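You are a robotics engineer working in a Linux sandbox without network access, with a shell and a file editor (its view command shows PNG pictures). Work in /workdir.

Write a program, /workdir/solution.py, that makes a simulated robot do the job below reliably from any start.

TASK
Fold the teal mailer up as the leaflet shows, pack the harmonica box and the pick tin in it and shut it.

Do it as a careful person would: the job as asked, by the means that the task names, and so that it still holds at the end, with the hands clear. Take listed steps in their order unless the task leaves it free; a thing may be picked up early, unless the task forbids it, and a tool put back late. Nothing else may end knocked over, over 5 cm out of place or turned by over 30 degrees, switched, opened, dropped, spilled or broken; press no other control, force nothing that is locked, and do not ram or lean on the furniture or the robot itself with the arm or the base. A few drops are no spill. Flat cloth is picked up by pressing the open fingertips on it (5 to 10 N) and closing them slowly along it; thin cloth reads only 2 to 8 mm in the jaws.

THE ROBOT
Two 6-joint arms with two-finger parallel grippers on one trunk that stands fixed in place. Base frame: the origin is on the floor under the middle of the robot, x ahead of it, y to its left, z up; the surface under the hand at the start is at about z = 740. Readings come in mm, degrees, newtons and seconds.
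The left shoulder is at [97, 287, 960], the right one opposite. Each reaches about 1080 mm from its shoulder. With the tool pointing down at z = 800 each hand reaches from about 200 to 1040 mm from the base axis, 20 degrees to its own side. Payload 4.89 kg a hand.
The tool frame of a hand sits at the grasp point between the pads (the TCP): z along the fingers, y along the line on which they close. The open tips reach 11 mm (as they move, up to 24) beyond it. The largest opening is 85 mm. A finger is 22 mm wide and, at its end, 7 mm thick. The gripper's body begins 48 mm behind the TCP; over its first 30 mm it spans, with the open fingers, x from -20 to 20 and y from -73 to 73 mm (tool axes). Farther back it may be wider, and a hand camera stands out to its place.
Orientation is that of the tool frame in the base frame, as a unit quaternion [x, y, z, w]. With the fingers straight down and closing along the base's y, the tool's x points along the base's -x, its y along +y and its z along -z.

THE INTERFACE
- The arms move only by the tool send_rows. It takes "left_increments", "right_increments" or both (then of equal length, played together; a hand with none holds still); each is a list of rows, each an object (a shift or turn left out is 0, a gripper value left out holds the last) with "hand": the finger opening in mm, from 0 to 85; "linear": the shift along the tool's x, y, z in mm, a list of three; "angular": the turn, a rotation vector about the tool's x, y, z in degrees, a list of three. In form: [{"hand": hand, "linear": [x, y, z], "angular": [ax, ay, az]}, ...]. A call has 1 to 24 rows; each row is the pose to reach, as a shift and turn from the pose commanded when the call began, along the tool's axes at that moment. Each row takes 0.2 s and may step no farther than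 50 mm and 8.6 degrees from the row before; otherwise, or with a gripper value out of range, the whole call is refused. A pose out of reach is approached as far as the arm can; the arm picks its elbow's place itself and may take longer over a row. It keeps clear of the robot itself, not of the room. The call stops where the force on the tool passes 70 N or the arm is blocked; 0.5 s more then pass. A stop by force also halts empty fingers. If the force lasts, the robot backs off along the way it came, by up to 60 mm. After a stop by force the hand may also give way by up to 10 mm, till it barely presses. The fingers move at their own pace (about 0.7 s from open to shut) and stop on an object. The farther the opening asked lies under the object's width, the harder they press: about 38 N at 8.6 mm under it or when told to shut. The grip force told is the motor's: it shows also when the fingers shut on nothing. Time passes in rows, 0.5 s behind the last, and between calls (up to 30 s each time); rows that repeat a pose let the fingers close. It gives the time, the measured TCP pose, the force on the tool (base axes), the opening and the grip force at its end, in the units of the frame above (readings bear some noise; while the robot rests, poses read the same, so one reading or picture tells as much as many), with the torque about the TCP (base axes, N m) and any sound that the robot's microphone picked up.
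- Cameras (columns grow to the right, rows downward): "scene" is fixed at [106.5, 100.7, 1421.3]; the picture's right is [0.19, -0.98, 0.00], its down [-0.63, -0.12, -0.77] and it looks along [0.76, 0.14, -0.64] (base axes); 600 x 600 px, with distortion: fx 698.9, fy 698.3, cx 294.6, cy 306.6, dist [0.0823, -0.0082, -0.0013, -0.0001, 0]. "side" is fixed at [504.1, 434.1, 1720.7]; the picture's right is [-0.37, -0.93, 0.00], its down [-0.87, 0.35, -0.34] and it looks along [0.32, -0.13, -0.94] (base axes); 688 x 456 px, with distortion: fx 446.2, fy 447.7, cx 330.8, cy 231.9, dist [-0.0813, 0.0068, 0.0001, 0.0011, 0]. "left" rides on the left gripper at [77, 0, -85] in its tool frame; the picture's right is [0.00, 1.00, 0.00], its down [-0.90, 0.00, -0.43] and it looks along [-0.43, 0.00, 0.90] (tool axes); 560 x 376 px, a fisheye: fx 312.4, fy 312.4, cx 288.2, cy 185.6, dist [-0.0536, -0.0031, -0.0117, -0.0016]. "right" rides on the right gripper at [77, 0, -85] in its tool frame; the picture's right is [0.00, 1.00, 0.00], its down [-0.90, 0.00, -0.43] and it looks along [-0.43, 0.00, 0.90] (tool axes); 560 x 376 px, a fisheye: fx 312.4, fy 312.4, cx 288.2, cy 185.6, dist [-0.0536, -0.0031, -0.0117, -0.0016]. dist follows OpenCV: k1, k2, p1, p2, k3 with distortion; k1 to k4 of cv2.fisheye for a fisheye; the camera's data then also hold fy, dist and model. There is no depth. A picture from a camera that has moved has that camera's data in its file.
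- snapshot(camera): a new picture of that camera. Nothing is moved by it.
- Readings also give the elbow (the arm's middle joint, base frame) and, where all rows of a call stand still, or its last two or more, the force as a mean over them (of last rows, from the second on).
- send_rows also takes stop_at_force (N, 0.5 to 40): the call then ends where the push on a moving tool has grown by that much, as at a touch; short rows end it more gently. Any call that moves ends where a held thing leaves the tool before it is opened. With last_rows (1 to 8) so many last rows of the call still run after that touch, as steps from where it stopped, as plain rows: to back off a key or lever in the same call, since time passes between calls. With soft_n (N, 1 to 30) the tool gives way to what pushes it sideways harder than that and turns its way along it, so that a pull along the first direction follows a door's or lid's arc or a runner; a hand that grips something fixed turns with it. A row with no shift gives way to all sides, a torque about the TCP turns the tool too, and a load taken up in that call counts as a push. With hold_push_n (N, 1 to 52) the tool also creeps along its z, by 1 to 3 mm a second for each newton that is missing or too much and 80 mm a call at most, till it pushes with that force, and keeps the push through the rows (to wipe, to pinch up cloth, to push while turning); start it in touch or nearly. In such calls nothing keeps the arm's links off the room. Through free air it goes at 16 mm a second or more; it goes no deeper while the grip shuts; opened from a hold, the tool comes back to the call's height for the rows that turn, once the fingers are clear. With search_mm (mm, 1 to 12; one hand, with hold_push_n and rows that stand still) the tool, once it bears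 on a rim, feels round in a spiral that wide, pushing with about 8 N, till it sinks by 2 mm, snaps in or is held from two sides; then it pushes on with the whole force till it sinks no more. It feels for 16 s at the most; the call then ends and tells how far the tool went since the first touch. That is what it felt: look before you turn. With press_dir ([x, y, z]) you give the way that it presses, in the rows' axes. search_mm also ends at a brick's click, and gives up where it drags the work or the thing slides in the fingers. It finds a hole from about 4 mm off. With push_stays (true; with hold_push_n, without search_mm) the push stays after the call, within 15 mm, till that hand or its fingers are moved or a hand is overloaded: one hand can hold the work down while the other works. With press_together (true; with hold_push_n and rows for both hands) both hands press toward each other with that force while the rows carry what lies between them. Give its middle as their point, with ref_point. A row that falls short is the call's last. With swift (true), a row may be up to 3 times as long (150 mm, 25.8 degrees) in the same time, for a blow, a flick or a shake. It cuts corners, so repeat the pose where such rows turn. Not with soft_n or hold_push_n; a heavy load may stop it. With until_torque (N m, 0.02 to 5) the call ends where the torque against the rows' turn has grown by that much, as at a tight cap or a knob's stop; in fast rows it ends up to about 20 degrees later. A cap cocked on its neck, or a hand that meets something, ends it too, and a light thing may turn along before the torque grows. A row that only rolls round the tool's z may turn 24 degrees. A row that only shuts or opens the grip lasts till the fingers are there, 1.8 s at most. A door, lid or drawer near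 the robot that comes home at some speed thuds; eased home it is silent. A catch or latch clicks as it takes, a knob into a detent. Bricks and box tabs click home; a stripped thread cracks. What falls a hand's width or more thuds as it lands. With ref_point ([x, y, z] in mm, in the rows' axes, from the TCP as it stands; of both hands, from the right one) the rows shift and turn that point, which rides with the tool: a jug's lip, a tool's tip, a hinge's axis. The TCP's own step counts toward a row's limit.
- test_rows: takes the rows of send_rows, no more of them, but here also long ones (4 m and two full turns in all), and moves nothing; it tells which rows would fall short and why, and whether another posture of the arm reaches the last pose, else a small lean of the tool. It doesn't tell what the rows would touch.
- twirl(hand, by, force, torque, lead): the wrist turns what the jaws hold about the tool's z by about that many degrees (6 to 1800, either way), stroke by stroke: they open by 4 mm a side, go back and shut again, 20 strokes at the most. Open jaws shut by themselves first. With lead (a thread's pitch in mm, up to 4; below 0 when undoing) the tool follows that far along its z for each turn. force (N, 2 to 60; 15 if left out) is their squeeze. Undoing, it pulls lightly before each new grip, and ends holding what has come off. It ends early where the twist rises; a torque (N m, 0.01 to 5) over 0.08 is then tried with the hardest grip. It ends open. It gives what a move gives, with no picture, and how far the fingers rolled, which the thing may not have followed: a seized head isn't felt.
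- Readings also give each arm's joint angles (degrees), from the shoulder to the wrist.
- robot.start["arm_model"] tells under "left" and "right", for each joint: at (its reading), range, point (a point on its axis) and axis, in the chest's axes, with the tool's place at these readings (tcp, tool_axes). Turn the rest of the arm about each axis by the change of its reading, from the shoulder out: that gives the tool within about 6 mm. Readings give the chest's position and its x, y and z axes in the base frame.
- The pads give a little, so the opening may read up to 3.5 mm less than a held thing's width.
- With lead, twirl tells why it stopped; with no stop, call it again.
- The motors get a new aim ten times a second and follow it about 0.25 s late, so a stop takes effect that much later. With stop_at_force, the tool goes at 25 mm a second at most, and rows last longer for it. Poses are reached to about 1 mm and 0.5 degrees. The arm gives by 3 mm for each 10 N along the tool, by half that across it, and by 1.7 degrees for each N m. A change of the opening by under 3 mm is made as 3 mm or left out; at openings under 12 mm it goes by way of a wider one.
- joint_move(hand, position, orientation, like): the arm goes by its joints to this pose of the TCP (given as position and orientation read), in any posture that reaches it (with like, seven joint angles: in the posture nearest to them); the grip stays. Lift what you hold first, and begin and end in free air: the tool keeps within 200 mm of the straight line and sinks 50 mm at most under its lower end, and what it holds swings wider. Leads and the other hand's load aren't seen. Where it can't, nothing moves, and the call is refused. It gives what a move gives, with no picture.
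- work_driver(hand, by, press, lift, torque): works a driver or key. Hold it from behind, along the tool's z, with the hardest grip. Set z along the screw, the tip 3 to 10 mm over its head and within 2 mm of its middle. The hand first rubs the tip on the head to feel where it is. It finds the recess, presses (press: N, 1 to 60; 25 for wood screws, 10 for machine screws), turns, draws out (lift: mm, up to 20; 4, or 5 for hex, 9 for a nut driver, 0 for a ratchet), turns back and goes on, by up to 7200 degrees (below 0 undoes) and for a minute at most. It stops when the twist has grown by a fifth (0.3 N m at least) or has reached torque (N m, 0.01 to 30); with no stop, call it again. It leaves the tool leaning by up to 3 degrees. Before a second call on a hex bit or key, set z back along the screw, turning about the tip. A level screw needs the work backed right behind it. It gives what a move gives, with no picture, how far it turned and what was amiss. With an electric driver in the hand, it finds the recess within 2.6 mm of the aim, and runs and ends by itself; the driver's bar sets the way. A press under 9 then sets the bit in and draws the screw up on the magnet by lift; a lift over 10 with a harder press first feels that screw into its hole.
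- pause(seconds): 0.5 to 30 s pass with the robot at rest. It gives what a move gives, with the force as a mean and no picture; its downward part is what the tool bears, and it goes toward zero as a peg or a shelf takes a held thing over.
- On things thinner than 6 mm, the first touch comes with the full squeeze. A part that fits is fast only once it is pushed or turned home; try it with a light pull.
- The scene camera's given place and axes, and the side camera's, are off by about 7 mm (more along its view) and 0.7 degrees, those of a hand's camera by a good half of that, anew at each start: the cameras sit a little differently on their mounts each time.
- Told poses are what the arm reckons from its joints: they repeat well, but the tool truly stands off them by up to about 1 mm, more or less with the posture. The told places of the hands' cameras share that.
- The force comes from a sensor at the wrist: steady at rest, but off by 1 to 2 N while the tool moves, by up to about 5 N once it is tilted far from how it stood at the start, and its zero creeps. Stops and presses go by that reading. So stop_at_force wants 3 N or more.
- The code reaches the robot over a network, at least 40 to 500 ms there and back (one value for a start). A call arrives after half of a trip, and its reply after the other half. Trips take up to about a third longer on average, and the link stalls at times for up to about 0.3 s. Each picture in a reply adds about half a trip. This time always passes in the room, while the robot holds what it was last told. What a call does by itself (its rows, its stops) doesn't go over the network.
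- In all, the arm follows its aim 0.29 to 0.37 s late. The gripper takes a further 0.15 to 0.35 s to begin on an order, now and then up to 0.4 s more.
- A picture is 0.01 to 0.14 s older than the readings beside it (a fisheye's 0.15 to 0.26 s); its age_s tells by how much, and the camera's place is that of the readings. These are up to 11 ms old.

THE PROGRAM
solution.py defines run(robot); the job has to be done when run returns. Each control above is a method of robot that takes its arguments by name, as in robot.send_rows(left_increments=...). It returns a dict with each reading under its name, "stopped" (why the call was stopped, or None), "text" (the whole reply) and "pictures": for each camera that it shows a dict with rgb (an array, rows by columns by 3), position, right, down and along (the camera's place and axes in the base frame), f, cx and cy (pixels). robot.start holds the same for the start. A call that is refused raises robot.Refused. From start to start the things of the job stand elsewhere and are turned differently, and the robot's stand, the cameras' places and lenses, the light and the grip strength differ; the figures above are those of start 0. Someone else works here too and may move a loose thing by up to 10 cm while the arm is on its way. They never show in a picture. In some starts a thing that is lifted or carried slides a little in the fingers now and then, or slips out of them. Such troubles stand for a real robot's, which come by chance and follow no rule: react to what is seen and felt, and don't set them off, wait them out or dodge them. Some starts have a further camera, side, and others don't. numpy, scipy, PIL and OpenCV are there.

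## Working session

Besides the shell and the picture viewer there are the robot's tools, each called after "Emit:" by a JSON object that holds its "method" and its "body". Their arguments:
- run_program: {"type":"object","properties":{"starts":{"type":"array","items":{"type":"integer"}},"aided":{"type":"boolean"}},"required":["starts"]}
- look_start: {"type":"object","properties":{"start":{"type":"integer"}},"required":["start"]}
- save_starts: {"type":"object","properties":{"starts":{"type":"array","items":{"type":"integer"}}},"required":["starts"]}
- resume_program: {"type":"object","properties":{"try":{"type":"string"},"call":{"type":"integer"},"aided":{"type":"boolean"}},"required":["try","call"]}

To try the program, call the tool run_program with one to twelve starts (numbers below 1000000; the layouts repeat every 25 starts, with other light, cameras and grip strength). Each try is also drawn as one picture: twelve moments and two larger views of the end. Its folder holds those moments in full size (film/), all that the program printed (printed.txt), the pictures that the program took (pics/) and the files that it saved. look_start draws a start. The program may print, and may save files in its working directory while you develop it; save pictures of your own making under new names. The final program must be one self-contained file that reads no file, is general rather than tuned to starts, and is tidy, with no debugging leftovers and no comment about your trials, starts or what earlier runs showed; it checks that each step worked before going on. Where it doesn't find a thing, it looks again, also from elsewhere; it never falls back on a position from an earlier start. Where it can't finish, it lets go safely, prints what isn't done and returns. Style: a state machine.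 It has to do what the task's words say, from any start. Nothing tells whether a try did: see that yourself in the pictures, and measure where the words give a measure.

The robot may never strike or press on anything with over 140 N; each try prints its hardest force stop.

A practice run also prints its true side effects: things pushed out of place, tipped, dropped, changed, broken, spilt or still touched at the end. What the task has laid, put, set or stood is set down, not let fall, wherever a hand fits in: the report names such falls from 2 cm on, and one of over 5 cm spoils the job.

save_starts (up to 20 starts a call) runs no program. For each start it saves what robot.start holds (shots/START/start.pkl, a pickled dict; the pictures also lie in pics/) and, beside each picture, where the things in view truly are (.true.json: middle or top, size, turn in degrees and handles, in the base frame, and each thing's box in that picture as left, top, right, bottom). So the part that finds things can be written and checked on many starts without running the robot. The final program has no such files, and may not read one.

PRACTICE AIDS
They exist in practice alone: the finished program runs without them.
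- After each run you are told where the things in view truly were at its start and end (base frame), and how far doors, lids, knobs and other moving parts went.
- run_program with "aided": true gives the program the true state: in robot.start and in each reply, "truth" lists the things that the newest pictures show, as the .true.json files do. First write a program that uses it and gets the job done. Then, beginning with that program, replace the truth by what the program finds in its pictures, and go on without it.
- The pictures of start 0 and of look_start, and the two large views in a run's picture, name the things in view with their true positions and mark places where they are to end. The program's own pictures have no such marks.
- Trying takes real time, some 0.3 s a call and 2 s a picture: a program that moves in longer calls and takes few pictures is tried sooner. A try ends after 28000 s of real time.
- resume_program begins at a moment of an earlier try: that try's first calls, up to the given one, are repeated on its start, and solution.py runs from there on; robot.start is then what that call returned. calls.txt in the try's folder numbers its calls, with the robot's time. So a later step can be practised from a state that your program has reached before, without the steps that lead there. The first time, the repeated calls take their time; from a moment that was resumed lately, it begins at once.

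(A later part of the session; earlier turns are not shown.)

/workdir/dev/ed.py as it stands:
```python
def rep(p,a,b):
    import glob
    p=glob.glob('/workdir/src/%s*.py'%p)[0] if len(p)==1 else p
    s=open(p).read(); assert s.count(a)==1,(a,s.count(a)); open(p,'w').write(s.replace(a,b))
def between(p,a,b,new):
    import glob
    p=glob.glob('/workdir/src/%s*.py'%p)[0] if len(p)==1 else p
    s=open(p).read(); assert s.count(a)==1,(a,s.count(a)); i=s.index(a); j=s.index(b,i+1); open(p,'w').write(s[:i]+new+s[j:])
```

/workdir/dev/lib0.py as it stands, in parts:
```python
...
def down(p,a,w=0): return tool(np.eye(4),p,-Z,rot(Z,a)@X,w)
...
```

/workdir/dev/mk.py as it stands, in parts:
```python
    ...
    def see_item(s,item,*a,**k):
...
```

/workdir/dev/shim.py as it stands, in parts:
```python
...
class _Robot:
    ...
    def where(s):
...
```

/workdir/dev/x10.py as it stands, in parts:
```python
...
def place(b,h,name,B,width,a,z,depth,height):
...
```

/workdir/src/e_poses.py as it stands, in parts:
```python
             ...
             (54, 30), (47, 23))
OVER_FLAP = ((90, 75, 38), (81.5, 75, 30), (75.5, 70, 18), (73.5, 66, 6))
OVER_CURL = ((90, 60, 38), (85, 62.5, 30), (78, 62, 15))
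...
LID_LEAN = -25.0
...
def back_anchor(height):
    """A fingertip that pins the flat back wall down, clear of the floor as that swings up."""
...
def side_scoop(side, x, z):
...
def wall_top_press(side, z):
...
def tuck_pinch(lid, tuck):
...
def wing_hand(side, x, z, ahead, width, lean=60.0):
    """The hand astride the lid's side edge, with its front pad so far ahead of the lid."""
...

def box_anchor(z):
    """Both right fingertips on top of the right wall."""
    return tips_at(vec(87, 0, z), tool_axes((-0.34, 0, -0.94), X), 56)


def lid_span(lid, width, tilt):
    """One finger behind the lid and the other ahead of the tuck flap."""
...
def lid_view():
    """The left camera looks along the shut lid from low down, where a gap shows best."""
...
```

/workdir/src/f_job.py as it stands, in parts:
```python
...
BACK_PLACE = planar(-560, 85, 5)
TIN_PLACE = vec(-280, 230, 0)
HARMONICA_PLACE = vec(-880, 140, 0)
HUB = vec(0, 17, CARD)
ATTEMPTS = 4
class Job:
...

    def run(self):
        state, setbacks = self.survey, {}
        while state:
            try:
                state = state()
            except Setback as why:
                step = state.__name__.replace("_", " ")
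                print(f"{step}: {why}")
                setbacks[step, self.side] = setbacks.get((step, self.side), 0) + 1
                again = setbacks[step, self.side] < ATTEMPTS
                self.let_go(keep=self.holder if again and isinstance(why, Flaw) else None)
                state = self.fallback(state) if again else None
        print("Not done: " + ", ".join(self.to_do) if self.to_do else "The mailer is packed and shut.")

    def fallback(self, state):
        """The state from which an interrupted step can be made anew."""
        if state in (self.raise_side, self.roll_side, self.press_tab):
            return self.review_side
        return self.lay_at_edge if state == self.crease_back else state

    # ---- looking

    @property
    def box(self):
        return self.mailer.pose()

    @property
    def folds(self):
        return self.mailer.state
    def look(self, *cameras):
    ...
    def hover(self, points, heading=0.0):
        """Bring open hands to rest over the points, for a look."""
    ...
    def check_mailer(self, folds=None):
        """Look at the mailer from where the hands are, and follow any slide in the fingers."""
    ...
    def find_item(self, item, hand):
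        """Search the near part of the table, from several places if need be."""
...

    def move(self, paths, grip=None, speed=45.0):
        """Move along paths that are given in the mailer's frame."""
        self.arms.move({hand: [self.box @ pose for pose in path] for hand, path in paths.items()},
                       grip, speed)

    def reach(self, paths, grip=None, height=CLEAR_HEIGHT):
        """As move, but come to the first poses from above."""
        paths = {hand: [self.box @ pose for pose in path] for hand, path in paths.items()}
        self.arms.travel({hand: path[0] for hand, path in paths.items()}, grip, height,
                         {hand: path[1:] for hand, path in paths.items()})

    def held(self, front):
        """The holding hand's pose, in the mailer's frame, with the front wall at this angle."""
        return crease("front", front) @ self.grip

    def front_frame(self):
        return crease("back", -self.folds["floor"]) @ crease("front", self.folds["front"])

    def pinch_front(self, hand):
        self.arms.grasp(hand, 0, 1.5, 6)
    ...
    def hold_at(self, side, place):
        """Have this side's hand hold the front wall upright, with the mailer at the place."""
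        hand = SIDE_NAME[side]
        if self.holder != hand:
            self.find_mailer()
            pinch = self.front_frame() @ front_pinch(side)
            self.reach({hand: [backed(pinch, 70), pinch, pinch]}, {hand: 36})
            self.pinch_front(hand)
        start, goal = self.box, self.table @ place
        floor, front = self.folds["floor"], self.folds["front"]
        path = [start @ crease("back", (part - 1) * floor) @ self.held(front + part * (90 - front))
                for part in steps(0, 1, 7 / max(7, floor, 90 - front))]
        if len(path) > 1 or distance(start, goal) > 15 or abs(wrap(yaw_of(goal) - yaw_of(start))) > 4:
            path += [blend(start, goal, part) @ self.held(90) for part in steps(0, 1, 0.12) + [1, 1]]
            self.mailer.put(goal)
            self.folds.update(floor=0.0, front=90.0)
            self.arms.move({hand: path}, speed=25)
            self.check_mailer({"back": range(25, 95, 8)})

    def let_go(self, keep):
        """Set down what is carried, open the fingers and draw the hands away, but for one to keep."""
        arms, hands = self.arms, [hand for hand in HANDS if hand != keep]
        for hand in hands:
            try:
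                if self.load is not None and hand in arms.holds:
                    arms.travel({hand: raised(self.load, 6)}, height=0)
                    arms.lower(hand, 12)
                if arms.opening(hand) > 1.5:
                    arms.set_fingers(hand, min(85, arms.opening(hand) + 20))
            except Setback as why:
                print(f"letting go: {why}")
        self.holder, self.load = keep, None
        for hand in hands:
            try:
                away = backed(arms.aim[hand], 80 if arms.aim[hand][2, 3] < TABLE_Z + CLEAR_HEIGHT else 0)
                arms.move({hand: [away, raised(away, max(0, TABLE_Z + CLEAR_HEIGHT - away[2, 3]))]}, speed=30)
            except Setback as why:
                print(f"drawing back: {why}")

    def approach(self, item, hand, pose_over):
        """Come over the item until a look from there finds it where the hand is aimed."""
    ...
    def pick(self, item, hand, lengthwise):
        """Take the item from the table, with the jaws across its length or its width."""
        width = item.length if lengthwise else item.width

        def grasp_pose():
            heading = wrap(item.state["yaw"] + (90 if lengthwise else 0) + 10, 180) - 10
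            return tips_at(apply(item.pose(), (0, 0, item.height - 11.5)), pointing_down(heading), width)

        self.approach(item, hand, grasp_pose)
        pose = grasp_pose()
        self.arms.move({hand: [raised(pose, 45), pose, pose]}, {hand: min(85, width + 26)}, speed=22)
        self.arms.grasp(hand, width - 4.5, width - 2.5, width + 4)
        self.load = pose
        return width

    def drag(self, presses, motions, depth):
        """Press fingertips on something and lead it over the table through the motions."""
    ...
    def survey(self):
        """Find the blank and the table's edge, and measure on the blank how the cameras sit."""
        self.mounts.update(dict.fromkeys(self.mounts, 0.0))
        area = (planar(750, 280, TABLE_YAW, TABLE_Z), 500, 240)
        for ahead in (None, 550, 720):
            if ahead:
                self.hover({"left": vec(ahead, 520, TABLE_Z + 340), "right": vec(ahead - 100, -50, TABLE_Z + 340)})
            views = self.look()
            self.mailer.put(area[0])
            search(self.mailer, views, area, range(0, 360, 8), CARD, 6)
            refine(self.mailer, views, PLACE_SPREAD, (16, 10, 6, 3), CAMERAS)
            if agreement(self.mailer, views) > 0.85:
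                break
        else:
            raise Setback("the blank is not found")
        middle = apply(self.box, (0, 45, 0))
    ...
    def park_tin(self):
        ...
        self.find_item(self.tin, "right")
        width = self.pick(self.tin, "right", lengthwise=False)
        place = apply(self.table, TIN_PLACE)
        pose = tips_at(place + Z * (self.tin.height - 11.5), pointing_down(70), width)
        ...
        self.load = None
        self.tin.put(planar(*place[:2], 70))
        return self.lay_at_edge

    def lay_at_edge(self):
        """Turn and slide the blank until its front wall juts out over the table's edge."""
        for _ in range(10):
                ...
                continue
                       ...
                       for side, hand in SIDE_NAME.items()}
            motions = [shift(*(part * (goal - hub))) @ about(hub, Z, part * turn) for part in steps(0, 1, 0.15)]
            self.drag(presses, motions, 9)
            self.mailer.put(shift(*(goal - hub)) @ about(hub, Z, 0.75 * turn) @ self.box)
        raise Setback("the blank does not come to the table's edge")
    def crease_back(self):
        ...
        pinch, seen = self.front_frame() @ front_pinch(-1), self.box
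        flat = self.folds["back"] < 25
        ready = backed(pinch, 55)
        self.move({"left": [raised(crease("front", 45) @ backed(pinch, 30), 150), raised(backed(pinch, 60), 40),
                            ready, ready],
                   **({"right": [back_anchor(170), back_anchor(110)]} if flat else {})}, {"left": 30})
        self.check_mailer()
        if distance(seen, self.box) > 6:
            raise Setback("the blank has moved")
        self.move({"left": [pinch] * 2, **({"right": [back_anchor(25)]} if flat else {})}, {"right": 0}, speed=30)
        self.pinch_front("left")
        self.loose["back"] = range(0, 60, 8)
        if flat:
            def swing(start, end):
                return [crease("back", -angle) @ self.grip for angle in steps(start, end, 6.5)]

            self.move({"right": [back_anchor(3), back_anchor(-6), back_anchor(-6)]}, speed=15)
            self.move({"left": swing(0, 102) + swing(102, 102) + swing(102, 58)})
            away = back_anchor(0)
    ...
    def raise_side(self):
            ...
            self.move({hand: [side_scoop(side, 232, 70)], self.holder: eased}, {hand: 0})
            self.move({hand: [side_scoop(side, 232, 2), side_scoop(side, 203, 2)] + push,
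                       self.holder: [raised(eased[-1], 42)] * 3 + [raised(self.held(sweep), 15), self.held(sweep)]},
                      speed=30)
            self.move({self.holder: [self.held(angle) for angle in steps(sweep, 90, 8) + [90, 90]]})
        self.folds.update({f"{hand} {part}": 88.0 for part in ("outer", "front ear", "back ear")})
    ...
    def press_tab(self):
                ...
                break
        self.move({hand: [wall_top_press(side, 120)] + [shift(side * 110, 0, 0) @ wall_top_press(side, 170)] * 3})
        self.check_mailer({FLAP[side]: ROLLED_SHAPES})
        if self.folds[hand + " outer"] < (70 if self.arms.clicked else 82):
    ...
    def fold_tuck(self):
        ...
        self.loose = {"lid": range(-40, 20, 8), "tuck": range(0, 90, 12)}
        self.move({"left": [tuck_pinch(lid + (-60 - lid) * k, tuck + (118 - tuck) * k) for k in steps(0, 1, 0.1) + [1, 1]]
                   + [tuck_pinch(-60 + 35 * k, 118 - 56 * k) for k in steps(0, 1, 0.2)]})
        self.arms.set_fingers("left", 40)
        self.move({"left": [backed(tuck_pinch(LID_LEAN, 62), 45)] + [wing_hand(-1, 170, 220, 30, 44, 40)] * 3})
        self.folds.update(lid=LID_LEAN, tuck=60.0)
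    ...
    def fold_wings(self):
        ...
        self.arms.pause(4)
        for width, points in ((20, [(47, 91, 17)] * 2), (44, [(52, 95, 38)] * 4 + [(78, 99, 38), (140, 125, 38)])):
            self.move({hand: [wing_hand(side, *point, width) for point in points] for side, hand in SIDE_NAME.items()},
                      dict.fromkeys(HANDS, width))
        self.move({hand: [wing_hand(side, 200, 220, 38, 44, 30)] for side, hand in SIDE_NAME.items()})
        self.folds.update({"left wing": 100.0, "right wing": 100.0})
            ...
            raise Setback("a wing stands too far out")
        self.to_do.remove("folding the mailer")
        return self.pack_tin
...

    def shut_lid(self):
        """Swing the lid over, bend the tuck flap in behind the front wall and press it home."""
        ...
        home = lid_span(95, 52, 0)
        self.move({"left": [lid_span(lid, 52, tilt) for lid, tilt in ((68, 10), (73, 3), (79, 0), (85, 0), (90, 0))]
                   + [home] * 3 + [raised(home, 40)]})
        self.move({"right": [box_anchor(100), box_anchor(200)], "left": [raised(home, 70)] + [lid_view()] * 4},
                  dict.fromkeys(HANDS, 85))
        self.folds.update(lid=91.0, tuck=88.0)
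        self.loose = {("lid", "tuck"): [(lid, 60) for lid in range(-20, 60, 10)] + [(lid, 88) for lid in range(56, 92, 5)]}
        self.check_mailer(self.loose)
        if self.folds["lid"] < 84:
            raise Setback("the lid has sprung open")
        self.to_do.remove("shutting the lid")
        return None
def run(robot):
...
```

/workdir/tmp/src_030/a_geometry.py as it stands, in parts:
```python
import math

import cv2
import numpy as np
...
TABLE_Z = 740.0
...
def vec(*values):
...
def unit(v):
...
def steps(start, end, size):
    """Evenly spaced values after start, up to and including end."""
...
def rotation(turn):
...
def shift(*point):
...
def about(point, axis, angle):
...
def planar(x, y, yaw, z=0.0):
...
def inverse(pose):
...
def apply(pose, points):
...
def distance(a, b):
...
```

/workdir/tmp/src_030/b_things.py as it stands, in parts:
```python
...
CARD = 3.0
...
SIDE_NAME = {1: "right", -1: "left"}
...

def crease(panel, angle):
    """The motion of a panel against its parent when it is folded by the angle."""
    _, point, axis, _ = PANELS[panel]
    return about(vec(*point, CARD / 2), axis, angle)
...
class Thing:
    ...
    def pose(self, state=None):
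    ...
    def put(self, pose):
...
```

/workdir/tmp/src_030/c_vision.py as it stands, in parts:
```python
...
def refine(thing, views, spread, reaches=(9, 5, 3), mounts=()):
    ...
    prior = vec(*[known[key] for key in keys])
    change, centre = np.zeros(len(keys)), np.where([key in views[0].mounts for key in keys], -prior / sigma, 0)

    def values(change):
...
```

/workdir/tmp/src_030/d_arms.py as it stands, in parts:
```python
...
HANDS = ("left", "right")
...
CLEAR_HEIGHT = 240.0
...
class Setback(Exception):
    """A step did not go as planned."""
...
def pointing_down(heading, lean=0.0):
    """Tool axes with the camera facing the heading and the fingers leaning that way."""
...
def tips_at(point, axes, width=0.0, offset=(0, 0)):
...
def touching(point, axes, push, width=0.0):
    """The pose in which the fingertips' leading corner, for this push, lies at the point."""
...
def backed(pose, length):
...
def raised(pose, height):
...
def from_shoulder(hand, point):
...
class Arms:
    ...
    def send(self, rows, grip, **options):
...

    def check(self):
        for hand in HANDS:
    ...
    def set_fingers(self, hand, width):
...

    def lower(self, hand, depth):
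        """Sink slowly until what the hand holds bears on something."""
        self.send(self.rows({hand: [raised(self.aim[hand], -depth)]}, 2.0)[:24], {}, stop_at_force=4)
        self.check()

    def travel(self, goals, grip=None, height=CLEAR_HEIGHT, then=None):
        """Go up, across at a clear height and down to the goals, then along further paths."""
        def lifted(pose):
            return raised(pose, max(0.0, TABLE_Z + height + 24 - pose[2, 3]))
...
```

```bash
cd /workdir
cat > tmp/e1.py <<'E'
exec(open('/workdir/dev/ed.py').read())
# --- arms
between('d','    def move(self, paths','    def check(self):','''    def move(self, paths, grip=None, speed=45.0):
        """speed is in mm a row; grip gives openings that are asked for as the move begins."""
        grip, rows, before = grip or {}, self.rows(paths, speed), dict(self.aim)
        restarts = 0
        while rows:
            batch, rows = rows[:24], rows[24:]
            trouble = self.send(batch, grip)
            self.check()
            if trouble:
                restarts += 1
                if "left the tool" not in trouble or restarts > 5:
                    raise Setback(f"a move ended early ({trouble})")
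                # Fingers that lift off a surface end the call as a lost load does. Both hands
                # then take up their aims again, as the resting one may have had to press.
                gaps = [sum(distance(row[hand], self.aim[hand]) for hand in row) for row in batch]
                rest = [{**before, **row} for row in batch[int(np.argmin(gaps)):] + rows]
                rows = self.rows({hand: [row[hand] for row in rest] for hand in HANDS}, speed)

''')
between('d','    def lower(self','    def travel(','''    def lower(self, hand, depth):
        """Sink slowly till the hand or its load bears on something; tell what depth is left."""
        goal = raised(self.aim[hand], -depth)
        self.send(self.rows({hand: [goal]}, max(2.0, depth / 12)), {}, stop_at_force=5)
        self.check()
        return self.aim[hand][2, 3] - goal[2, 3]

''')
# --- poses
rep('e','''def box_anchor(z):''','''def packing_hand(hand, width, x, y, z, tilt):
    """The hand with an item that lies along the mailer, tilted forward to clear the lid."""
    return tips_at(vec(x, y, z), rotation(X * tilt) @ pointing_down(90 if hand == "right" else 0), width)


def box_anchor(z):''')
# --- job
between('f','    def run(self):','    # ---- looking','''    def run(self):
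        state, setbacks = self.survey, Counter()
        while state:
            try:
                state = state()
            except Setback as why:
                print(f"{state.__name__.replace('_', ' ')}: {why}")
                step = (state.__name__, self.side, self.to_do[0])
                setbacks[step] += 1
                again = setbacks[step] < ATTEMPTS
                self.let_go(keep=self.holder if again and isinstance(why, Flaw) else None)
                state = self.fallback(state) if again else None
        print("Not done: " + ", ".join(self.to_do) if self.to_do else "The mailer is packed and shut.")

    def fallback(self, state):
        """The state from which an interrupted step can be made anew."""
        return {self.crease_back: self.lay_at_edge,
                self.raise_side: self.review_side,
                self.roll_side: self.review_side,
                self.press_tab: self.review_side,
                self.pack_item: self.check_packed,
                self.check_packed: self.fetch_item}.get(state, state)

''')
rep('a','import math\n','import math\nfrom collections import Counter\n')
rep('f','''            self.mailer.put(goal)
            self.folds.update(floor=0.0, front=90.0)
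            self.arms.move({hand: path}, speed=25)
''','''            self.folds.update(floor=0.0, front=90.0)
            try:
                self.arms.move({hand: path}, speed=25)
            finally:
                self.mailer.put(self.arms.aim[hand] @ inverse(self.held(90)))
''')
rep('f','''                    arms.travel({hand: raised(self.load, 6)}, height=0)
                    arms.lower(hand, 12)''','''                    far = distance(arms.aim[hand], self.load) > 40
                    arms.travel({hand: raised(self.load, 12)}, height=CLEAR_HEIGHT if far else 0)
                    arms.lower(hand, 18)''')
rep('f','''        self.arms.move({hand: [raised(pose, 45), pose, pose]}, {hand: min(85, width + 26)}, speed=22)
''','''        self.arms.move({hand: [raised(pose, 45), raised(pose, 22)]}, {hand: min(85, width + 26)}, speed=22)
        if self.arms.lower(hand, 22) > 2:
            raise Setback("the fingers have come down on something")
''')
rep('f','''        self.tin.put(planar(*place[:2], 70))
        return self.lay_at_edge''','''        self.tin.put(planar(*place[:2], 70))
        self.arms.move({"right": [raised(pose, 95)] * 3})
        if not self.see_item(self.tin, self.look("right"), (self.tin.pose(), 100, 100)):
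            raise Setback("the pick tin is not where it was set down")
        return self.lay_at_edge''')
between('f','        self.to_do.remove("folding the mailer")','    def shut_lid(self):','''        self.to_do.pop(0)
        return self.fetch_item

    @property
    def packing(self):
        """The item to be packed next, the hand for it and the height at which it is to lie."""
        if self.tin.name in self.to_do[0]:
            return self.tin, "right", CARD
        return self.harmonica, "left", CARD + self.tin.height

    def fetch_item(self):
        """Find the item, and slide it nearer if the hand cannot come straight down on it."""
        item, hand, _ = self.packing

        def press():
            out = from_shoulder(hand, item.pose()[:3, 3])
            axes = pointing_down(math.degrees(math.atan2(out[1], out[0])), 36)
            return touching(apply(item.pose(), (0, 0, item.height)) + 4 * unit(out), axes, -Z)

        for _ in range(4):
            self.find_item(item, hand)
            if np.linalg.norm(from_shoulder(hand, item.pose()[:3, 3])) < 850:
                return self.pack_item
            self.approach(item, hand, press)
            way = apply(self.table, ITEM_PLACE[hand]) - item.pose()[:3, 3]
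            self.drag({hand: press()}, [shift(*way)], 3)
            self.arms.move({hand: [backed(raised(self.arms.aim[hand], 60), 40)] * 3})
        raise Setback(f"the {item.name} stays out of reach")

    def pack_item(self):
        """Carry the item in from its side, ahead of the lid, and set it down."""
        item, hand, floor = self.packing
        side, other = (1, "left") if hand == "right" else (-1, "right")
        self.hover({other: apply(self.box, (0, 0, CLEAR_HEIGHT + 15)) + vec(30, side * 180, 0)})
        width = self.pick(item, hand, lengthwise=side > 0)
        rest = floor + item.height - 11.5

        def over(*points):
            return {hand: [packing_hand(hand, width, *point) for point in points]}

        self.arms.move({hand: [raised(self.load, 18)]})
        self.check_mailer()
        self.move(over(*[(side * 175, -32, 28, 0)] * 3), speed=35)
        seen = self.box
        self.check_mailer()
        if distance(seen, self.box) > 25:
            raise Setback("the mailer has moved")
        self.move(over((side * 175, -32, 92, 14), (0, -32, 92, 14), (0, -8, rest + 42, 14),
                       (0, -8, rest + 18, 3), (0, -8, rest + 10, 0), (0, -8, rest + 10, 0)), speed=35)
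        self.arms.lower(hand, 10 + floor)
        self.load = None
        self.arms.set_fingers(hand, width + 5)
        self.move(over((0, -8, rest + 16, 0), (0, -8, rest + 42, 14), (0, -20, 150, 14)))
        return self.check_packed

    def check_packed(self):
        """Look down into the mailer for the item."""
        item, hand, floor = self.packing
        self.reach({hand: [packing_hand(hand, 85, 0, -25, CLEAR_HEIGHT, 14)] * 3}, {hand: 85})
        self.check_mailer()
        item.state["z"] = floor
        if not self.see_item(item, self.look(hand), (self.box, 45, 25)):
            raise Setback(f"the {item.name} is not in the mailer")
        self.to_do.pop(0)
        return self.fetch_item if item is self.tin else self.shut_lid

''')
rep('f','self.to_do.remove("shutting the lid")','self.to_do.pop(0)')
rep('f','''TIN_PLACE = vec(-280, 230, 0)
HARMONICA_PLACE = vec(-880, 140, 0)
''','''ITEM_PLACE = {"right": vec(-280, 230, 0), "left": vec(-880, 140, 0)}
''')
rep('f','apply(self.table, TIN_PLACE)','apply(self.table, ITEM_PLACE["right"])')
E
python3 tmp/e1.py && awk 'length>110{print FILENAME":"FNR": "length}' src/*.py; cat dev/mk.py | head -90
```

```text
src/c_vision.py:125: 111
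src/f_job.py:254: 115
src/f_job.py:313: 112
src/f_job.py:323: 112
src/f_job.py:329: 114
src/f_job.py:385: 116
src/f_job.py:426: 114
src/f_job.py:483: 122
src/f_job.py:486: 111
src/f_job.py:514: 115
src/f_job.py:515: 119
src/f_job.py:604: 116
src/f_job.py:606: 111
src/f_job.py:609: 123
"""mk.py START [v] : kinematic mock of the whole job with stubbed vision"""
import sys,os,glob,json,pickle,traceback
sys.path.insert(0,'/workdir/dev')
import model as MD, lib0, mock
import numpy as np
parts=[open(f).read() for f in sorted(glob.glob('/workdir/src/*.py'))]
JL=''.join(parts[:-1]).count('\n')
def simulate(n,hook=None):
    g={}; exec(compile(''.join(parts),'SRC','exec'),g)
    th={}
    for f in glob.glob(f'/workdir/shots/{n}/pics/*.true.json'):
        for t in json.load(open(f))['things']: th[t['name']]=t
    edge=213 if n%25 in (0,1,6,7,8,11,15,21) else 113 if n%25==17 else 164
    m=mock.Mock(n); Job=g['Job']; tags=[]
    send=m.send_rows
    def send_rows(**kw):
        fs=[f for f in traceback.extract_stack() if f.filename=='SRC' and f.lineno>JL and f.name not in('run','move','reach')]
        i0=len(m.log); r=send(**kw); r['stopped']=None
        for h in lib0.HANDS:
            if h+'_increments' in kw:
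                prev=np.zeros(3); pr=np.eye(3)
                for row in kw[h+'_increments']:
                    R=g['rotation'](row['angular']); assert np.linalg.norm(row['linear']-prev)<=50 and np.linalg.norm(lib0.rotvec(pr.T@R))<=8.6
                    prev=np.array(row['linear']); pr=R
        names=[f.name for f in fs]
        for h in lib0.HANDS:
            if r[h+'_opening']<7: r[h+'_opening']=9.3 if 'roll_side' in names and h==g['SIDE_NAME'][job.side] else 6.6 if 'fold_wings' in names else 3.
        r['heard']='click'
        tags.append(('>'.join('%s:%d'%(f.name,f.lineno-JL) for f in fs[-2:]),i0,len(m.log),dict(job.folds),r['clock']))
        return r
    m.send_rows=send_rows
    def grasp(s,hand,width,least,most):
        s.set_fingers(hand,width)
        if width>0: m.w[hand]=width+4.5
    g['Arms'].grasp=grasp
    Job.look=lambda s,*c:[None]*len(c or 'abc')
    Job.see_mailer=lambda s,*a,**k:True
    def see_item(s,item,*a,**k):
        if not hasattr(item,'seen'):
            t=th[item.name]; item.state.update(x=t['centre'][0],y=t['centre'][1],yaw=t['yaw']); item.seen=1
        return True
    Job.see_item=see_item
    drag=Job.drag
    def dr(s,presses,motions,*a,**k):
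        drag(s,presses,motions,*a,**k)
        if 'harm' in traceback.extract_stack()[-2].name: s.harmonica.put(motions[-1]@s.harmonica.pose())
    Job.drag=dr
    def search(thing,*a,**k):
        t=th['teal mailer']; thing.state.update(x=t['centre'][0],y=t['centre'][1],yaw=t['yaw'])
    g['search']=search; g['refine']=lambda *a,**k:(999,dict(x=0,y=0)); g['agreement']=lambda *a,**k:1.
    g['find_table_edge']=lambda v:(g['planar'](0,0,-135,740)@g['shift'](0,edge,0),1.)
    job=Job(m)
    if hook: hook(g,job,m)
    job.run()
    return g,m,tags,edge,th
def leaf(h,M,w,edge):
    Q=lib0.app(M,MD.gcloud(w)[0][::5]); a=MD.armpts(h,M); P=np.vstack([np.c_[Q,np.zeros(len(Q))],a])
    u=(P[:,0]+P[:,1])/2**.5; v=(P[:,0]-P[:,1])/2**.5-edge; z=P[:,2]-740
    d=np.sqrt(np.maximum(330+.25*z-v,0)**2+np.maximum(np.maximum(570-u,u-1040),0)**2+np.maximum(z-330,0)**2)-P[:,3]
    return d.min()
def report(n,verbose,hook=None,only=None):
    g,m,tags,edge,th=simulate(n,hook); H=lib0.HANDS
    print('start',n,'edge',edge,'clock %.0f calls %d'%(m.st['clock'],m.calls))
    for tag,i0,i1,folds,clock in tags:
        if only and not any(o in tag for o in only): continue
        L=m.log[i0:i1]; S=L[::3]+L[-1:]
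        hg=min(MD.handgap(P['left'],w['left'],P['right'],w['right']) if g['distance'](P['left'],P['right'])<520 else (200,'far') for P,w in S)
        K={h:[lib0.ik(h,P[h]) for P,w in m.log[max(0,i0-1):i1]] for h in H}
        q={h:np.array([k[0] for k in K[h]]) for h in H}; sl={h:min(k[1] for k in K[h]) for h in H}
        mv={h:np.abs(np.diff(q[h],axis=0)).max() if len(q[h])>1 else 0 for h in H}
        tg={h:np.array([MD.tablegap(h,P[h],w[h],edge) for P,w in S]).min(0) if mv[h]>0 else np.ones(3)*99 for h in H}
        lf={h:min(leaf(h,P[h],w[h],edge) for P,w in S) if mv[h]>0 else 999 for h in H}
        mg={h:np.minimum(q[h]-lib0.LIM[:,0],lib0.LIM[:,1]-q[h]).min(0) for h in H}
        bad=[]
        if hg[0]<15: bad.append('HANDS %.0f%s'%hg)
        for h in H:
            if sl[h]<8: bad.append('%s REACH %.0f'%(h,sl[h]))
            if mg[h].min()<4: bad.append('%s LIMIT j%d %.0f'%(h,mg[h].argmin(),mg[h].min()))
            if mv[h]>22: bad.append('%s JUMP %.0f'%(h,mv[h]))
            if min(tg[h][1:])<5 or tg[h][0]<-7: bad.append('%s TABLE %s'%(h,tg[h].round()))
            if lf[h]<15: bad.append('%s LEAF %.0f'%(h,lf[h]))
            if np.abs(q[h][:,4]).min()<12 or np.abs(q[h][:,4]).max()>168: bad.append('%s SING'%h)
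        if verbose or bad: print('%-42s t%3.0f n%2d h%4.0f'%(tag,clock,i1-i0,hg[0]),*([q[h][-1].round().astype(int) for h in H] if verbose else []),' '.join(bad))
if __name__=='__main__':
    only=[a[5:] for a in sys.argv if a.startswith('only=')]
    for n in sys.argv[1].split(','): report(int(n),'v' in sys.argv,only=only[0].split(',') if only else None)
```

```bash
cd /workdir && cat > tmp/e2.py <<'E'
exec(open('/workdir/dev/ed.py').read())
between('f','''        self.move(over(*[(side * 175, -32, 28, 0)] * 3), speed=35)''','        self.arms.lower(hand, 10 + floor)','''        self.move(over((side * 175, -32, 28, 0), (side * 175, -32, 92, 14), (0, -32, 92, 14),
                       (0, -8, rest + 42, 14), (0, -8, rest + 18, 3), *[(0, -8, rest + 10, 0)] * 2), speed=35)
''')
rep('f','''        self.arms.move({hand: [raised(self.load, 18)]})
''','''        self.arms.move({hand: [raised(self.load, 18)] * 2})
''')
rep('c','''    change, centre = np.zeros(len(keys)), np.where([key in views[0].mounts for key in keys], -prior / sigma, 0)
''','''    centre = np.where([key in views[0].mounts for key in keys], -prior / sigma, 0)
    change = np.zeros(len(keys))
''')
rep('f','''                self.hover({"left": vec(ahead, 520, TABLE_Z + 340), "right": vec(ahead - 100, -50, TABLE_Z + 340)})
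''','''                self.hover({"left": vec(ahead, 520, TABLE_Z + 340),
                            "right": vec(ahead - 100, -50, TABLE_Z + 340)})
''')
rep('f','''            motions = [shift(*(part * (goal - hub))) @ about(hub, Z, part * turn) for part in steps(0, 1, 0.15)]
            self.drag(presses, motions, 9)
''','''            self.drag(presses, [shift(*(part * (goal - hub))) @ about(hub, Z, part * turn)
                                for part in steps(0, 1, 0.15)], 9)
''')
between('f','''        flat = self.folds["back"] < 25
''','''        self.loose["back"] = range(0, 60, 8)''','''        flat = self.folds["back"] < 25

        def anchor(*heights):
            return {"right": [back_anchor(height) for height in heights]} if flat else {}

        def swing(start, end):
            return [crease("back", -angle) @ self.grip for angle in steps(start, end, 6.5)]

        way_in = [raised(crease("front", 45) @ backed(pinch, 30), 150), raised(backed(pinch, 60), 40)]
        self.move({"left": way_in + [backed(pinch, 55)] * 2, **anchor(170, 110)}, {"left": 30})
        self.check_mailer()
        if distance(seen, self.box) > 6:
            raise Setback("the blank has moved")
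        self.move({"left": [pinch] * 2, **anchor(25)}, {"right": 0}, speed=30)
        self.pinch_front("left")
''')
rep('f','''            def swing(start, end):
                return [crease("back", -angle) @ self.grip for angle in steps(start, end, 6.5)]

            self.move({"right": [back_anchor(3), back_anchor(-6), back_anchor(-6)]}, speed=15)
''','''            self.move(anchor(3, -6, -6), speed=15)
''')
rep('f','''            self.move({hand: [side_scoop(side, 232, 2), side_scoop(side, 203, 2)] + push,
                       self.holder: [raised(eased[-1], 42)] * 3 + [raised(self.held(sweep), 15), self.held(sweep)]},
                      speed=30)
''','''            lifted = [raised(eased[-1], 42)] * 3 + [raised(self.held(sweep), 15), self.held(sweep)]
            self.move({hand: [side_scoop(side, 232, 2), side_scoop(side, 203, 2)] + push,
                       self.holder: lifted}, speed=30)
''')
rep('f','''        self.move({hand: [wall_top_press(side, 120)] + [shift(side * 110, 0, 0) @ wall_top_press(side, 170)] * 3})
''','''        aside = shift(side * 110, 0, 0) @ wall_top_press(side, 170)
        self.move({hand: [wall_top_press(side, 120)] + [aside] * 3})
''')
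rep('f','''        self.move({"left": [tuck_pinch(lid + (-60 - lid) * k, tuck + (118 - tuck) * k) for k in steps(0, 1, 0.1) + [1, 1]]
                   + [tuck_pinch(-60 + 35 * k, 118 - 56 * k) for k in steps(0, 1, 0.2)]})
''','''        begin, most, end = vec(lid, tuck), vec(-60, 118), vec(LID_LEAN, 62)
        self.move({"left": [tuck_pinch(*begin + k * (most - begin)) for k in steps(0, 1, 0.1) + [1, 1]]
                   + [tuck_pinch(*most + k * (end - most)) for k in steps(0, 1, 0.2)]})
''')
rep('f','[backed(tuck_pinch(LID_LEAN, 62), 45)]','[backed(tuck_pinch(*end), 45)]')
rep('f','''        for width, points in ((20, [(47, 91, 17)] * 2), (44, [(52, 95, 38)] * 4 + [(78, 99, 38), (140, 125, 38)])):
            self.move({hand: [wing_hand(side, *point, width) for point in points] for side, hand in SIDE_NAME.items()},
                      dict.fromkeys(HANDS, width))
''','''        for width, points in WING_RELEASE:
            self.move({hand: [wing_hand(side, *point, width) for point in points]
                       for side, hand in SIDE_NAME.items()}, dict.fromkeys(HANDS, width))
''')
rep('e','''OVER_FLAP = (''','''WING_RELEASE = ((20, [(47, 91, 17)] * 2), (44, [(52, 95, 38)] * 4 + [(78, 99, 38), (140, 125, 38)]))
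LID_PRESS = ((68, 10), (73, 3), (79, 0), (85, 0), (90, 0))
OVER_FLAP = (''')
rep('f','''        self.move({"left": [lid_span(lid, 52, tilt) for lid, tilt in ((68, 10), (73, 3), (79, 0), (85, 0), (90, 0))]
                   + [home] * 3 + [raised(home, 40)]})
        self.move({"right": [box_anchor(100), box_anchor(200)], "left": [raised(home, 70)] + [lid_view()] * 4},
                  dict.fromkeys(HANDS, 85))
''','''        self.move({"left": [lid_span(lid, 52, tilt) for lid, tilt in LID_PRESS]
                   + [home] * 3 + [raised(home, 40)]})
        self.move({"right": [box_anchor(100), box_anchor(200)],
                   "left": [raised(home, 70)] + [lid_view()] * 4}, dict.fromkeys(HANDS, 85))
''')
rep('f','''        self.loose = {("lid", "tuck"): [(lid, 60) for lid in range(-20, 60, 10)] + [(lid, 88) for lid in range(56, 92, 5)]}
''','''        self.loose = {("lid", "tuck"): LID_SHAPES}
''')
rep('b','''

def crease(panel, angle):''','''# The lid and its tuck flap: sprung open, or with the flap part or all of the way in.
LID_SHAPES = [(lid, 60) for lid in range(-20, 60, 10)] + [(lid, 88) for lid in range(56, 92, 5)]


def crease(panel, angle):''')
rep('dev/mk.py',"if 'harm' in traceback.extract_stack()[-2].name","if 'fetch' in traceback.extract_stack()[-2].name")
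E
python3 tmp/e2.py && awk 'length>110{print FILENAME":"FNR": "length}' src/*.py; python3 dev/mk.py 0,2,17,15 2>&1 | tail -50
```

```text
The mailer is packed and shut.
start 0 edge 213 clock 325 calls 123
fold_ears:365                              t 88 n22 h 121 right LEAF 10
The mailer is packed and shut.
start 2 edge 164 clock 326 calls 123
fold_ears:365                              t 90 n22 h 121 right LEAF 10
The mailer is packed and shut.
start 17 edge 113 clock 338 calls 126
fold_ears:365                              t 98 n22 h 121 right LEAF 10
The mailer is packed and shut.
start 15 edge 213 clock 332 calls 124
fold_ears:365                              t 96 n22 h 121 right LEAF 10
```

```bash
cd /workdir && python3 dev/build.py dev
```

```text
dev 1444 lines
```

Emit:
{"method": "run_program", "body": {"starts": [101,103,105,107,109,111,112,114,116,118,119,120], "aided": true}}

```text
start 101: the program crashed; ended at 243 s after 150 calls; force stops 0; side effects: none; picture: runs/031_start101/film.png
truly, at the start (base frame, mm): teal mailer middle [834.0, 340.0, 741.0], turned -141.0 degrees; harmonica box middle [1071.0, 558.0, 750.0], turned -66.0 degrees; teal mailer inside top [836.0, 337.0, 743.0], turned -141.0 degrees; pick tin middle [634.0, 65.0, 748.0], turned -22.0 degrees; yellow patch plug middle [724.0, -68.0, 747.0], turned -43.0 degrees; yellow patch lead middle [652.0, -169.0, 743.0]; yellow patch plug middle [753.0, -96.0, 747.0], turned -43.0 degrees; blue patch plug middle [781.0, -124.0, 747.0], turned -43.0 degrees; blue patch lead middle [708.0, -225.0, 743.0]; blue patch plug middle [809.0, -152.0, 747.0], turned -43.0 degrees; teal mailer right inner wall middle [694.0, 225.0, 741.0], turned to -0.0 degrees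 (shut 90.0, open 0.0); purple patch plug middle [838.0, -181.0, 747.0], turned -43.0 degrees; purple patch lead middle [765.0, -282.0, 743.0]
truly, at the end (base frame, mm): teal mailer middle [639.0, 91.0, 741.0], turned -83.0 degrees; harmonica box middle [1071.0, 558.0, 750.0], turned -66.0 degrees; teal mailer inside top [643.0, 92.0, 743.0], turned -83.0 degrees; pick tin middle [510.0, -115.0, 748.0], turned 70.0 degrees; teal mailer left lid wing middle [674.0, 163.0, 851.0], turned to 103.5 degrees (shut 90.0, open 0.0); teal mailer tuck flap middle [704.0, 99.0, 905.0], turned to 56.9 degrees (shut 90.0, open 0.0); teal mailer right lid wing middle [689.0, 29.0, 851.0], turned to 100.9 degrees (shut 90.0, open 0.0); teal mailer lid middle [702.0, 99.0, 843.0], turned to -23.0 degrees (shut 90.0, open 0.0); teal mailer left wall top middle [630.0, 171.0, 803.0], turned to 84.6 degrees (shut 90.0, open 0.0); teal mailer right wall top middle [648.0, 12.0, 803.0], turned to 81.2 degrees (shut 90.0, open 0.0); teal mailer left back ear middle [655.0, 174.0, 770.0], turned to 89.4 degrees (shut 90.0, open 0.0); teal mailer left outer wall middle [629.0, 174.0, 772.0], turned to 89.6 degrees (shut 90.0, open 0.0); teal mailer left inner wall middle [630.0, 167.0, 773.0], turned to 94.7 degrees (shut 90.0, open 0.0); teal mailer right outer wall middle [648.0, 8.0, 772.0], turned to 89.6 degrees (shut 90.0, open 0.0); teal mailer right back ear middle [674.0, 15.0, 770.0], turned to 89.4 degrees (shut 90.0, open 0.0); teal mailer right inner wall middle [648.0, 15.0, 774.0], turned to 98.0 degrees (shut 90.0, open 0.0)
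truly, parts that move: teal mailer right inner wall turns from 90 (shut) to 0 (open) degrees: -0 at the start, -0 to 100.8 on the way, 98 at the end; teal mailer back wall turns from 90 (shut) to 0 (open) degrees: -0 at the start, -0 to 89.9 on the way, 89.8 at the end; teal mailer right outer wall turns from 90 (shut) to 0 (open) degrees: -0 at the start, -0 to 90.2 on the way, 89.6 at the end; teal mailer right back ear turns from 90 (shut) to 0 (open) degrees: 0 at the start, 0 to 89.8 on the way, 89.4 at the end; teal mailer front wall turns from 90 (shut) to 0 (open) degrees: 0 at the start, -0.1 to 90.1 on the way, 90.1 at the end; teal mailer right front ear turns from 90 (shut) to 0 (open) degrees: -0 at the start, -0 to 89.7 on the way, 89.4 at the end; teal mailer right wall top turns from 90 (shut) to 0 (open) degrees: -0 at the start, -0 to 99.9 on the way, 81.2 at the end; teal mailer lid turns from 90 (shut) to 0 (open) degrees: -0 at the start, -25.2 to 8.2 on the way, -23 at the end
Traceback (most recent call last):
  File "solution.py", line 1439, in run
    j.run()
    ~~~~~^^
  File "solution.py", line 766, in run
    state = state()
  File "solution.py", line 1400, in g
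    try: return f(j)
                ~^^^
  File "solution.py", line 1273, in fetch_item
    item, hand, _ = self.packing
    ^^^^^^^^^^^^^
TypeError: cannot unpack non-iterable method object

start 103: the program crashed; ended at 297 s after 167 calls; force stops 0; side effects: none; picture: runs/031_start103/film.png
truly, at the start (base frame, mm): teal mailer middle [731.0, 369.0, 741.0], turned -128.0 degrees; harmonica box middle [1038.0, 623.0, 750.0], turned -126.0 degrees; teal mailer inside top [734.0, 367.0, 743.0], turned -128.0 degrees; pick tin middle [530.0, 107.0, 748.0], turned -102.0 degrees; yellow patch plug middle [654.0, -68.0, 747.0], turned -43.0 degrees; yellow patch plug middle [682.0, -96.0, 747.0], turned -43.0 degrees; yellow patch lead middle [581.0, -169.0, 743.0]; blue patch plug middle [710.0, -124.0, 747.0], turned -43.0 degrees; teal mailer right inner wall middle [620.0, 227.0, 741.0], turned to -0.0 degrees (shut 90.0, open 0.0); blue patch plug middle [739.0, -152.0, 747.0], turned -43.0 degrees; blue patch lead middle [637.0, -225.0, 743.0]; teal mailer right wall top middle [640.0, 253.0, 741.0], turned to -0.0 degrees (shut 90.0, open 0.0); purple patch plug middle [767.0, -181.0, 747.0], turned -43.0 degrees; teal mailer right front ear middle [611.0, 337.0, 741.0], turned to -0.0 degrees (shut 90.0, open 0.0); teal mailer right outer wall middle [661.0, 280.0, 741.0], turned to -0.0 degrees (shut 90.0, open 0.0); teal mailer right back ear middle [728.0, 245.0, 741.0], turned to 0.0 degrees (shut 90.0, open 0.0)
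truly, at the end (base frame, mm): teal mailer middle [602.0, 127.0, 741.0], turned -82.0 degrees; harmonica box middle [1038.0, 623.0, 750.0], turned -126.0 degrees; teal mailer inside top [606.0, 128.0, 743.0], turned -82.0 degrees; pick tin middle [474.0, -79.0, 748.0], turned 70.0 degrees; teal mailer tuck flap middle [666.0, 136.0, 905.0], turned to 57.3 degrees (shut 90.0, open 0.0); teal mailer left lid wing middle [635.0, 199.0, 851.0], turned to 103.6 degrees (shut 90.0, open 0.0); teal mailer right lid wing middle [654.0, 66.0, 851.0], turned to 101.0 degrees (shut 90.0, open 0.0); teal mailer lid middle [664.0, 136.0, 843.0], turned to -22.8 degrees (shut 90.0, open 0.0); teal mailer left wall top middle [591.0, 207.0, 803.0], turned to 85.6 degrees (shut 90.0, open 0.0); teal mailer right wall top middle [613.0, 48.0, 803.0], turned to 81.8 degrees (shut 90.0, open 0.0); teal mailer left back ear middle [617.0, 210.0, 770.0], turned to 89.4 degrees (shut 90.0, open 0.0); teal mailer left outer wall middle [590.0, 210.0, 772.0], turned to 89.5 degrees (shut 90.0, open 0.0); teal mailer left inner wall middle [591.0, 203.0, 773.0], turned to 93.7 degrees (shut 90.0, open 0.0); teal mailer right outer wall middle [614.0, 44.0, 772.0], turned to 89.6 degrees (shut 90.0, open 0.0); teal mailer right back ear middle [639.0, 51.0, 770.0], turned to 89.4 degrees (shut 90.0, open 0.0); teal mailer right inner wall middle [613.0, 51.0, 774.0], turned to 97.5 degrees (shut 90.0, open 0.0)
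truly, parts that move: teal mailer right inner wall turns from 90 (shut) to 0 (open) degrees: -0 at the start, -0 to 109.6 on the way, 97.5 at the end; teal mailer right wall top turns from 90 (shut) to 0 (open) degrees: -0 at the start, -0 to 99.9 on the way, 81.8 at the end; teal mailer right front ear turns from 90 (shut) to 0 (open) degrees: -0 at the start, -0 to 89.9 on the way, 89.4 at the end; teal mailer right outer wall turns from 90 (shut) to 0 (open) degrees: -0 at the start, -0 to 90.4 on the way, 89.6 at the end; teal mailer right back ear turns from 90 (shut) to 0 (open) degrees: 0 at the start, 0 to 89.9 on the way, 89.4 at the end; teal mailer back wall turns from 90 (shut) to 0 (open) degrees: -0 at the start, -0 to 90.2 on the way, 89.7 at the end; teal mailer left back ear turns from 90 (shut) to 0 (open) degrees: 0 at the start, 0 to 89.8 on the way, 89.4 at the end; teal mailer lid turns from 90 (shut) to 0 (open) degrees: -0 at the start, -25.7 to 9.7 on the way, -22.8 at the end
park tin: the right hand's grip reads 34.5 mm
Traceback (most recent call last):
  File "solution.py", line 1439, in run
    j.run()
    ~~~~~^^
  File "solution.py", line 766, in run
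    state = state()
  File "solution.py", line 1400, in g
    try: return f(j)
                ~^^^
  File "solution.py", line 1273, in fetch_item
    item, hand, _ = self.packing
    ^^^^^^^^^^^^^
TypeError: cannot unpack non-iterable method object

start 105: the program crashed; ended at 288 s after 154 calls; force stops 0; side effects: none; picture: runs/031_start105/film.png
truly, at the start (base frame, mm): teal mailer middle [765.0, 341.0, 741.0], turned -155.0 degrees; harmonica box middle [1045.0, 556.0, 750.0], turned 164.0 degrees; teal mailer inside top [766.0, 337.0, 743.0], turned -155.0 degrees; pick tin middle [574.0, 65.0, 748.0], turned 31.0 degrees; yellow patch plug middle [654.0, -68.0, 747.0], turned -43.0 degrees; teal mailer right front ear middle [643.0, 365.0, 741.0], turned to -0.0 degrees (shut 90.0, open 0.0); teal mailer right inner wall middle [601.0, 263.0, 741.0], turned to -0.0 degrees (shut 90.0, open 0.0); yellow patch lead middle [581.0, -169.0, 743.0]; teal mailer right wall top middle [631.0, 278.0, 741.0], turned to -0.0 degrees (shut 90.0, open 0.0); yellow patch plug middle [682.0, -96.0, 747.0], turned -43.0 degrees; teal mailer right outer wall middle [662.0, 292.0, 741.0], turned to -0.0 degrees (shut 90.0, open 0.0); blue patch plug middle [710.0, -124.0, 747.0], turned -43.0 degrees; teal mailer front wall middle [732.0, 409.0, 741.0], turned to 0.0 degrees (shut 90.0, open 0.0)
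truly, at the end (base frame, mm): teal mailer middle [603.0, 126.0, 741.0], turned -82.0 degrees; harmonica box middle [1045.0, 556.0, 750.0], turned 164.0 degrees; teal mailer inside top [607.0, 127.0, 743.0], turned -82.0 degrees; pick tin middle [475.0, -78.0, 748.0], turned 70.0 degrees; teal mailer tuck flap middle [668.0, 135.0, 905.0], turned to 57.0 degrees (shut 90.0, open 0.0); teal mailer left lid wing middle [637.0, 198.0, 851.0], turned to 103.6 degrees (shut 90.0, open 0.0); teal mailer right lid wing middle [654.0, 65.0, 851.0], turned to 101.1 degrees (shut 90.0, open 0.0); teal mailer lid middle [665.0, 135.0, 843.0], turned to -23.2 degrees (shut 90.0, open 0.0); teal mailer left wall top middle [592.0, 206.0, 803.0], turned to 84.6 degrees (shut 90.0, open 0.0); teal mailer right wall top middle [614.0, 47.0, 803.0], turned to 81.7 degrees (shut 90.0, open 0.0); teal mailer left back ear middle [618.0, 209.0, 770.0], turned to 89.4 degrees (shut 90.0, open 0.0); teal mailer left outer wall middle [592.0, 209.0, 772.0], turned to 89.6 degrees (shut 90.0, open 0.0); teal mailer left inner wall middle [593.0, 202.0, 773.0], turned to 94.7 degrees (shut 90.0, open 0.0); teal mailer right outer wall middle [614.0, 43.0, 772.0], turned to 89.6 degrees (shut 90.0, open 0.0); teal mailer right back ear middle [639.0, 50.0, 770.0], turned to 89.4 degrees (shut 90.0, open 0.0); teal mailer right inner wall middle [613.0, 50.0, 774.0], turned to 97.6 degrees (shut 90.0, open 0.0)
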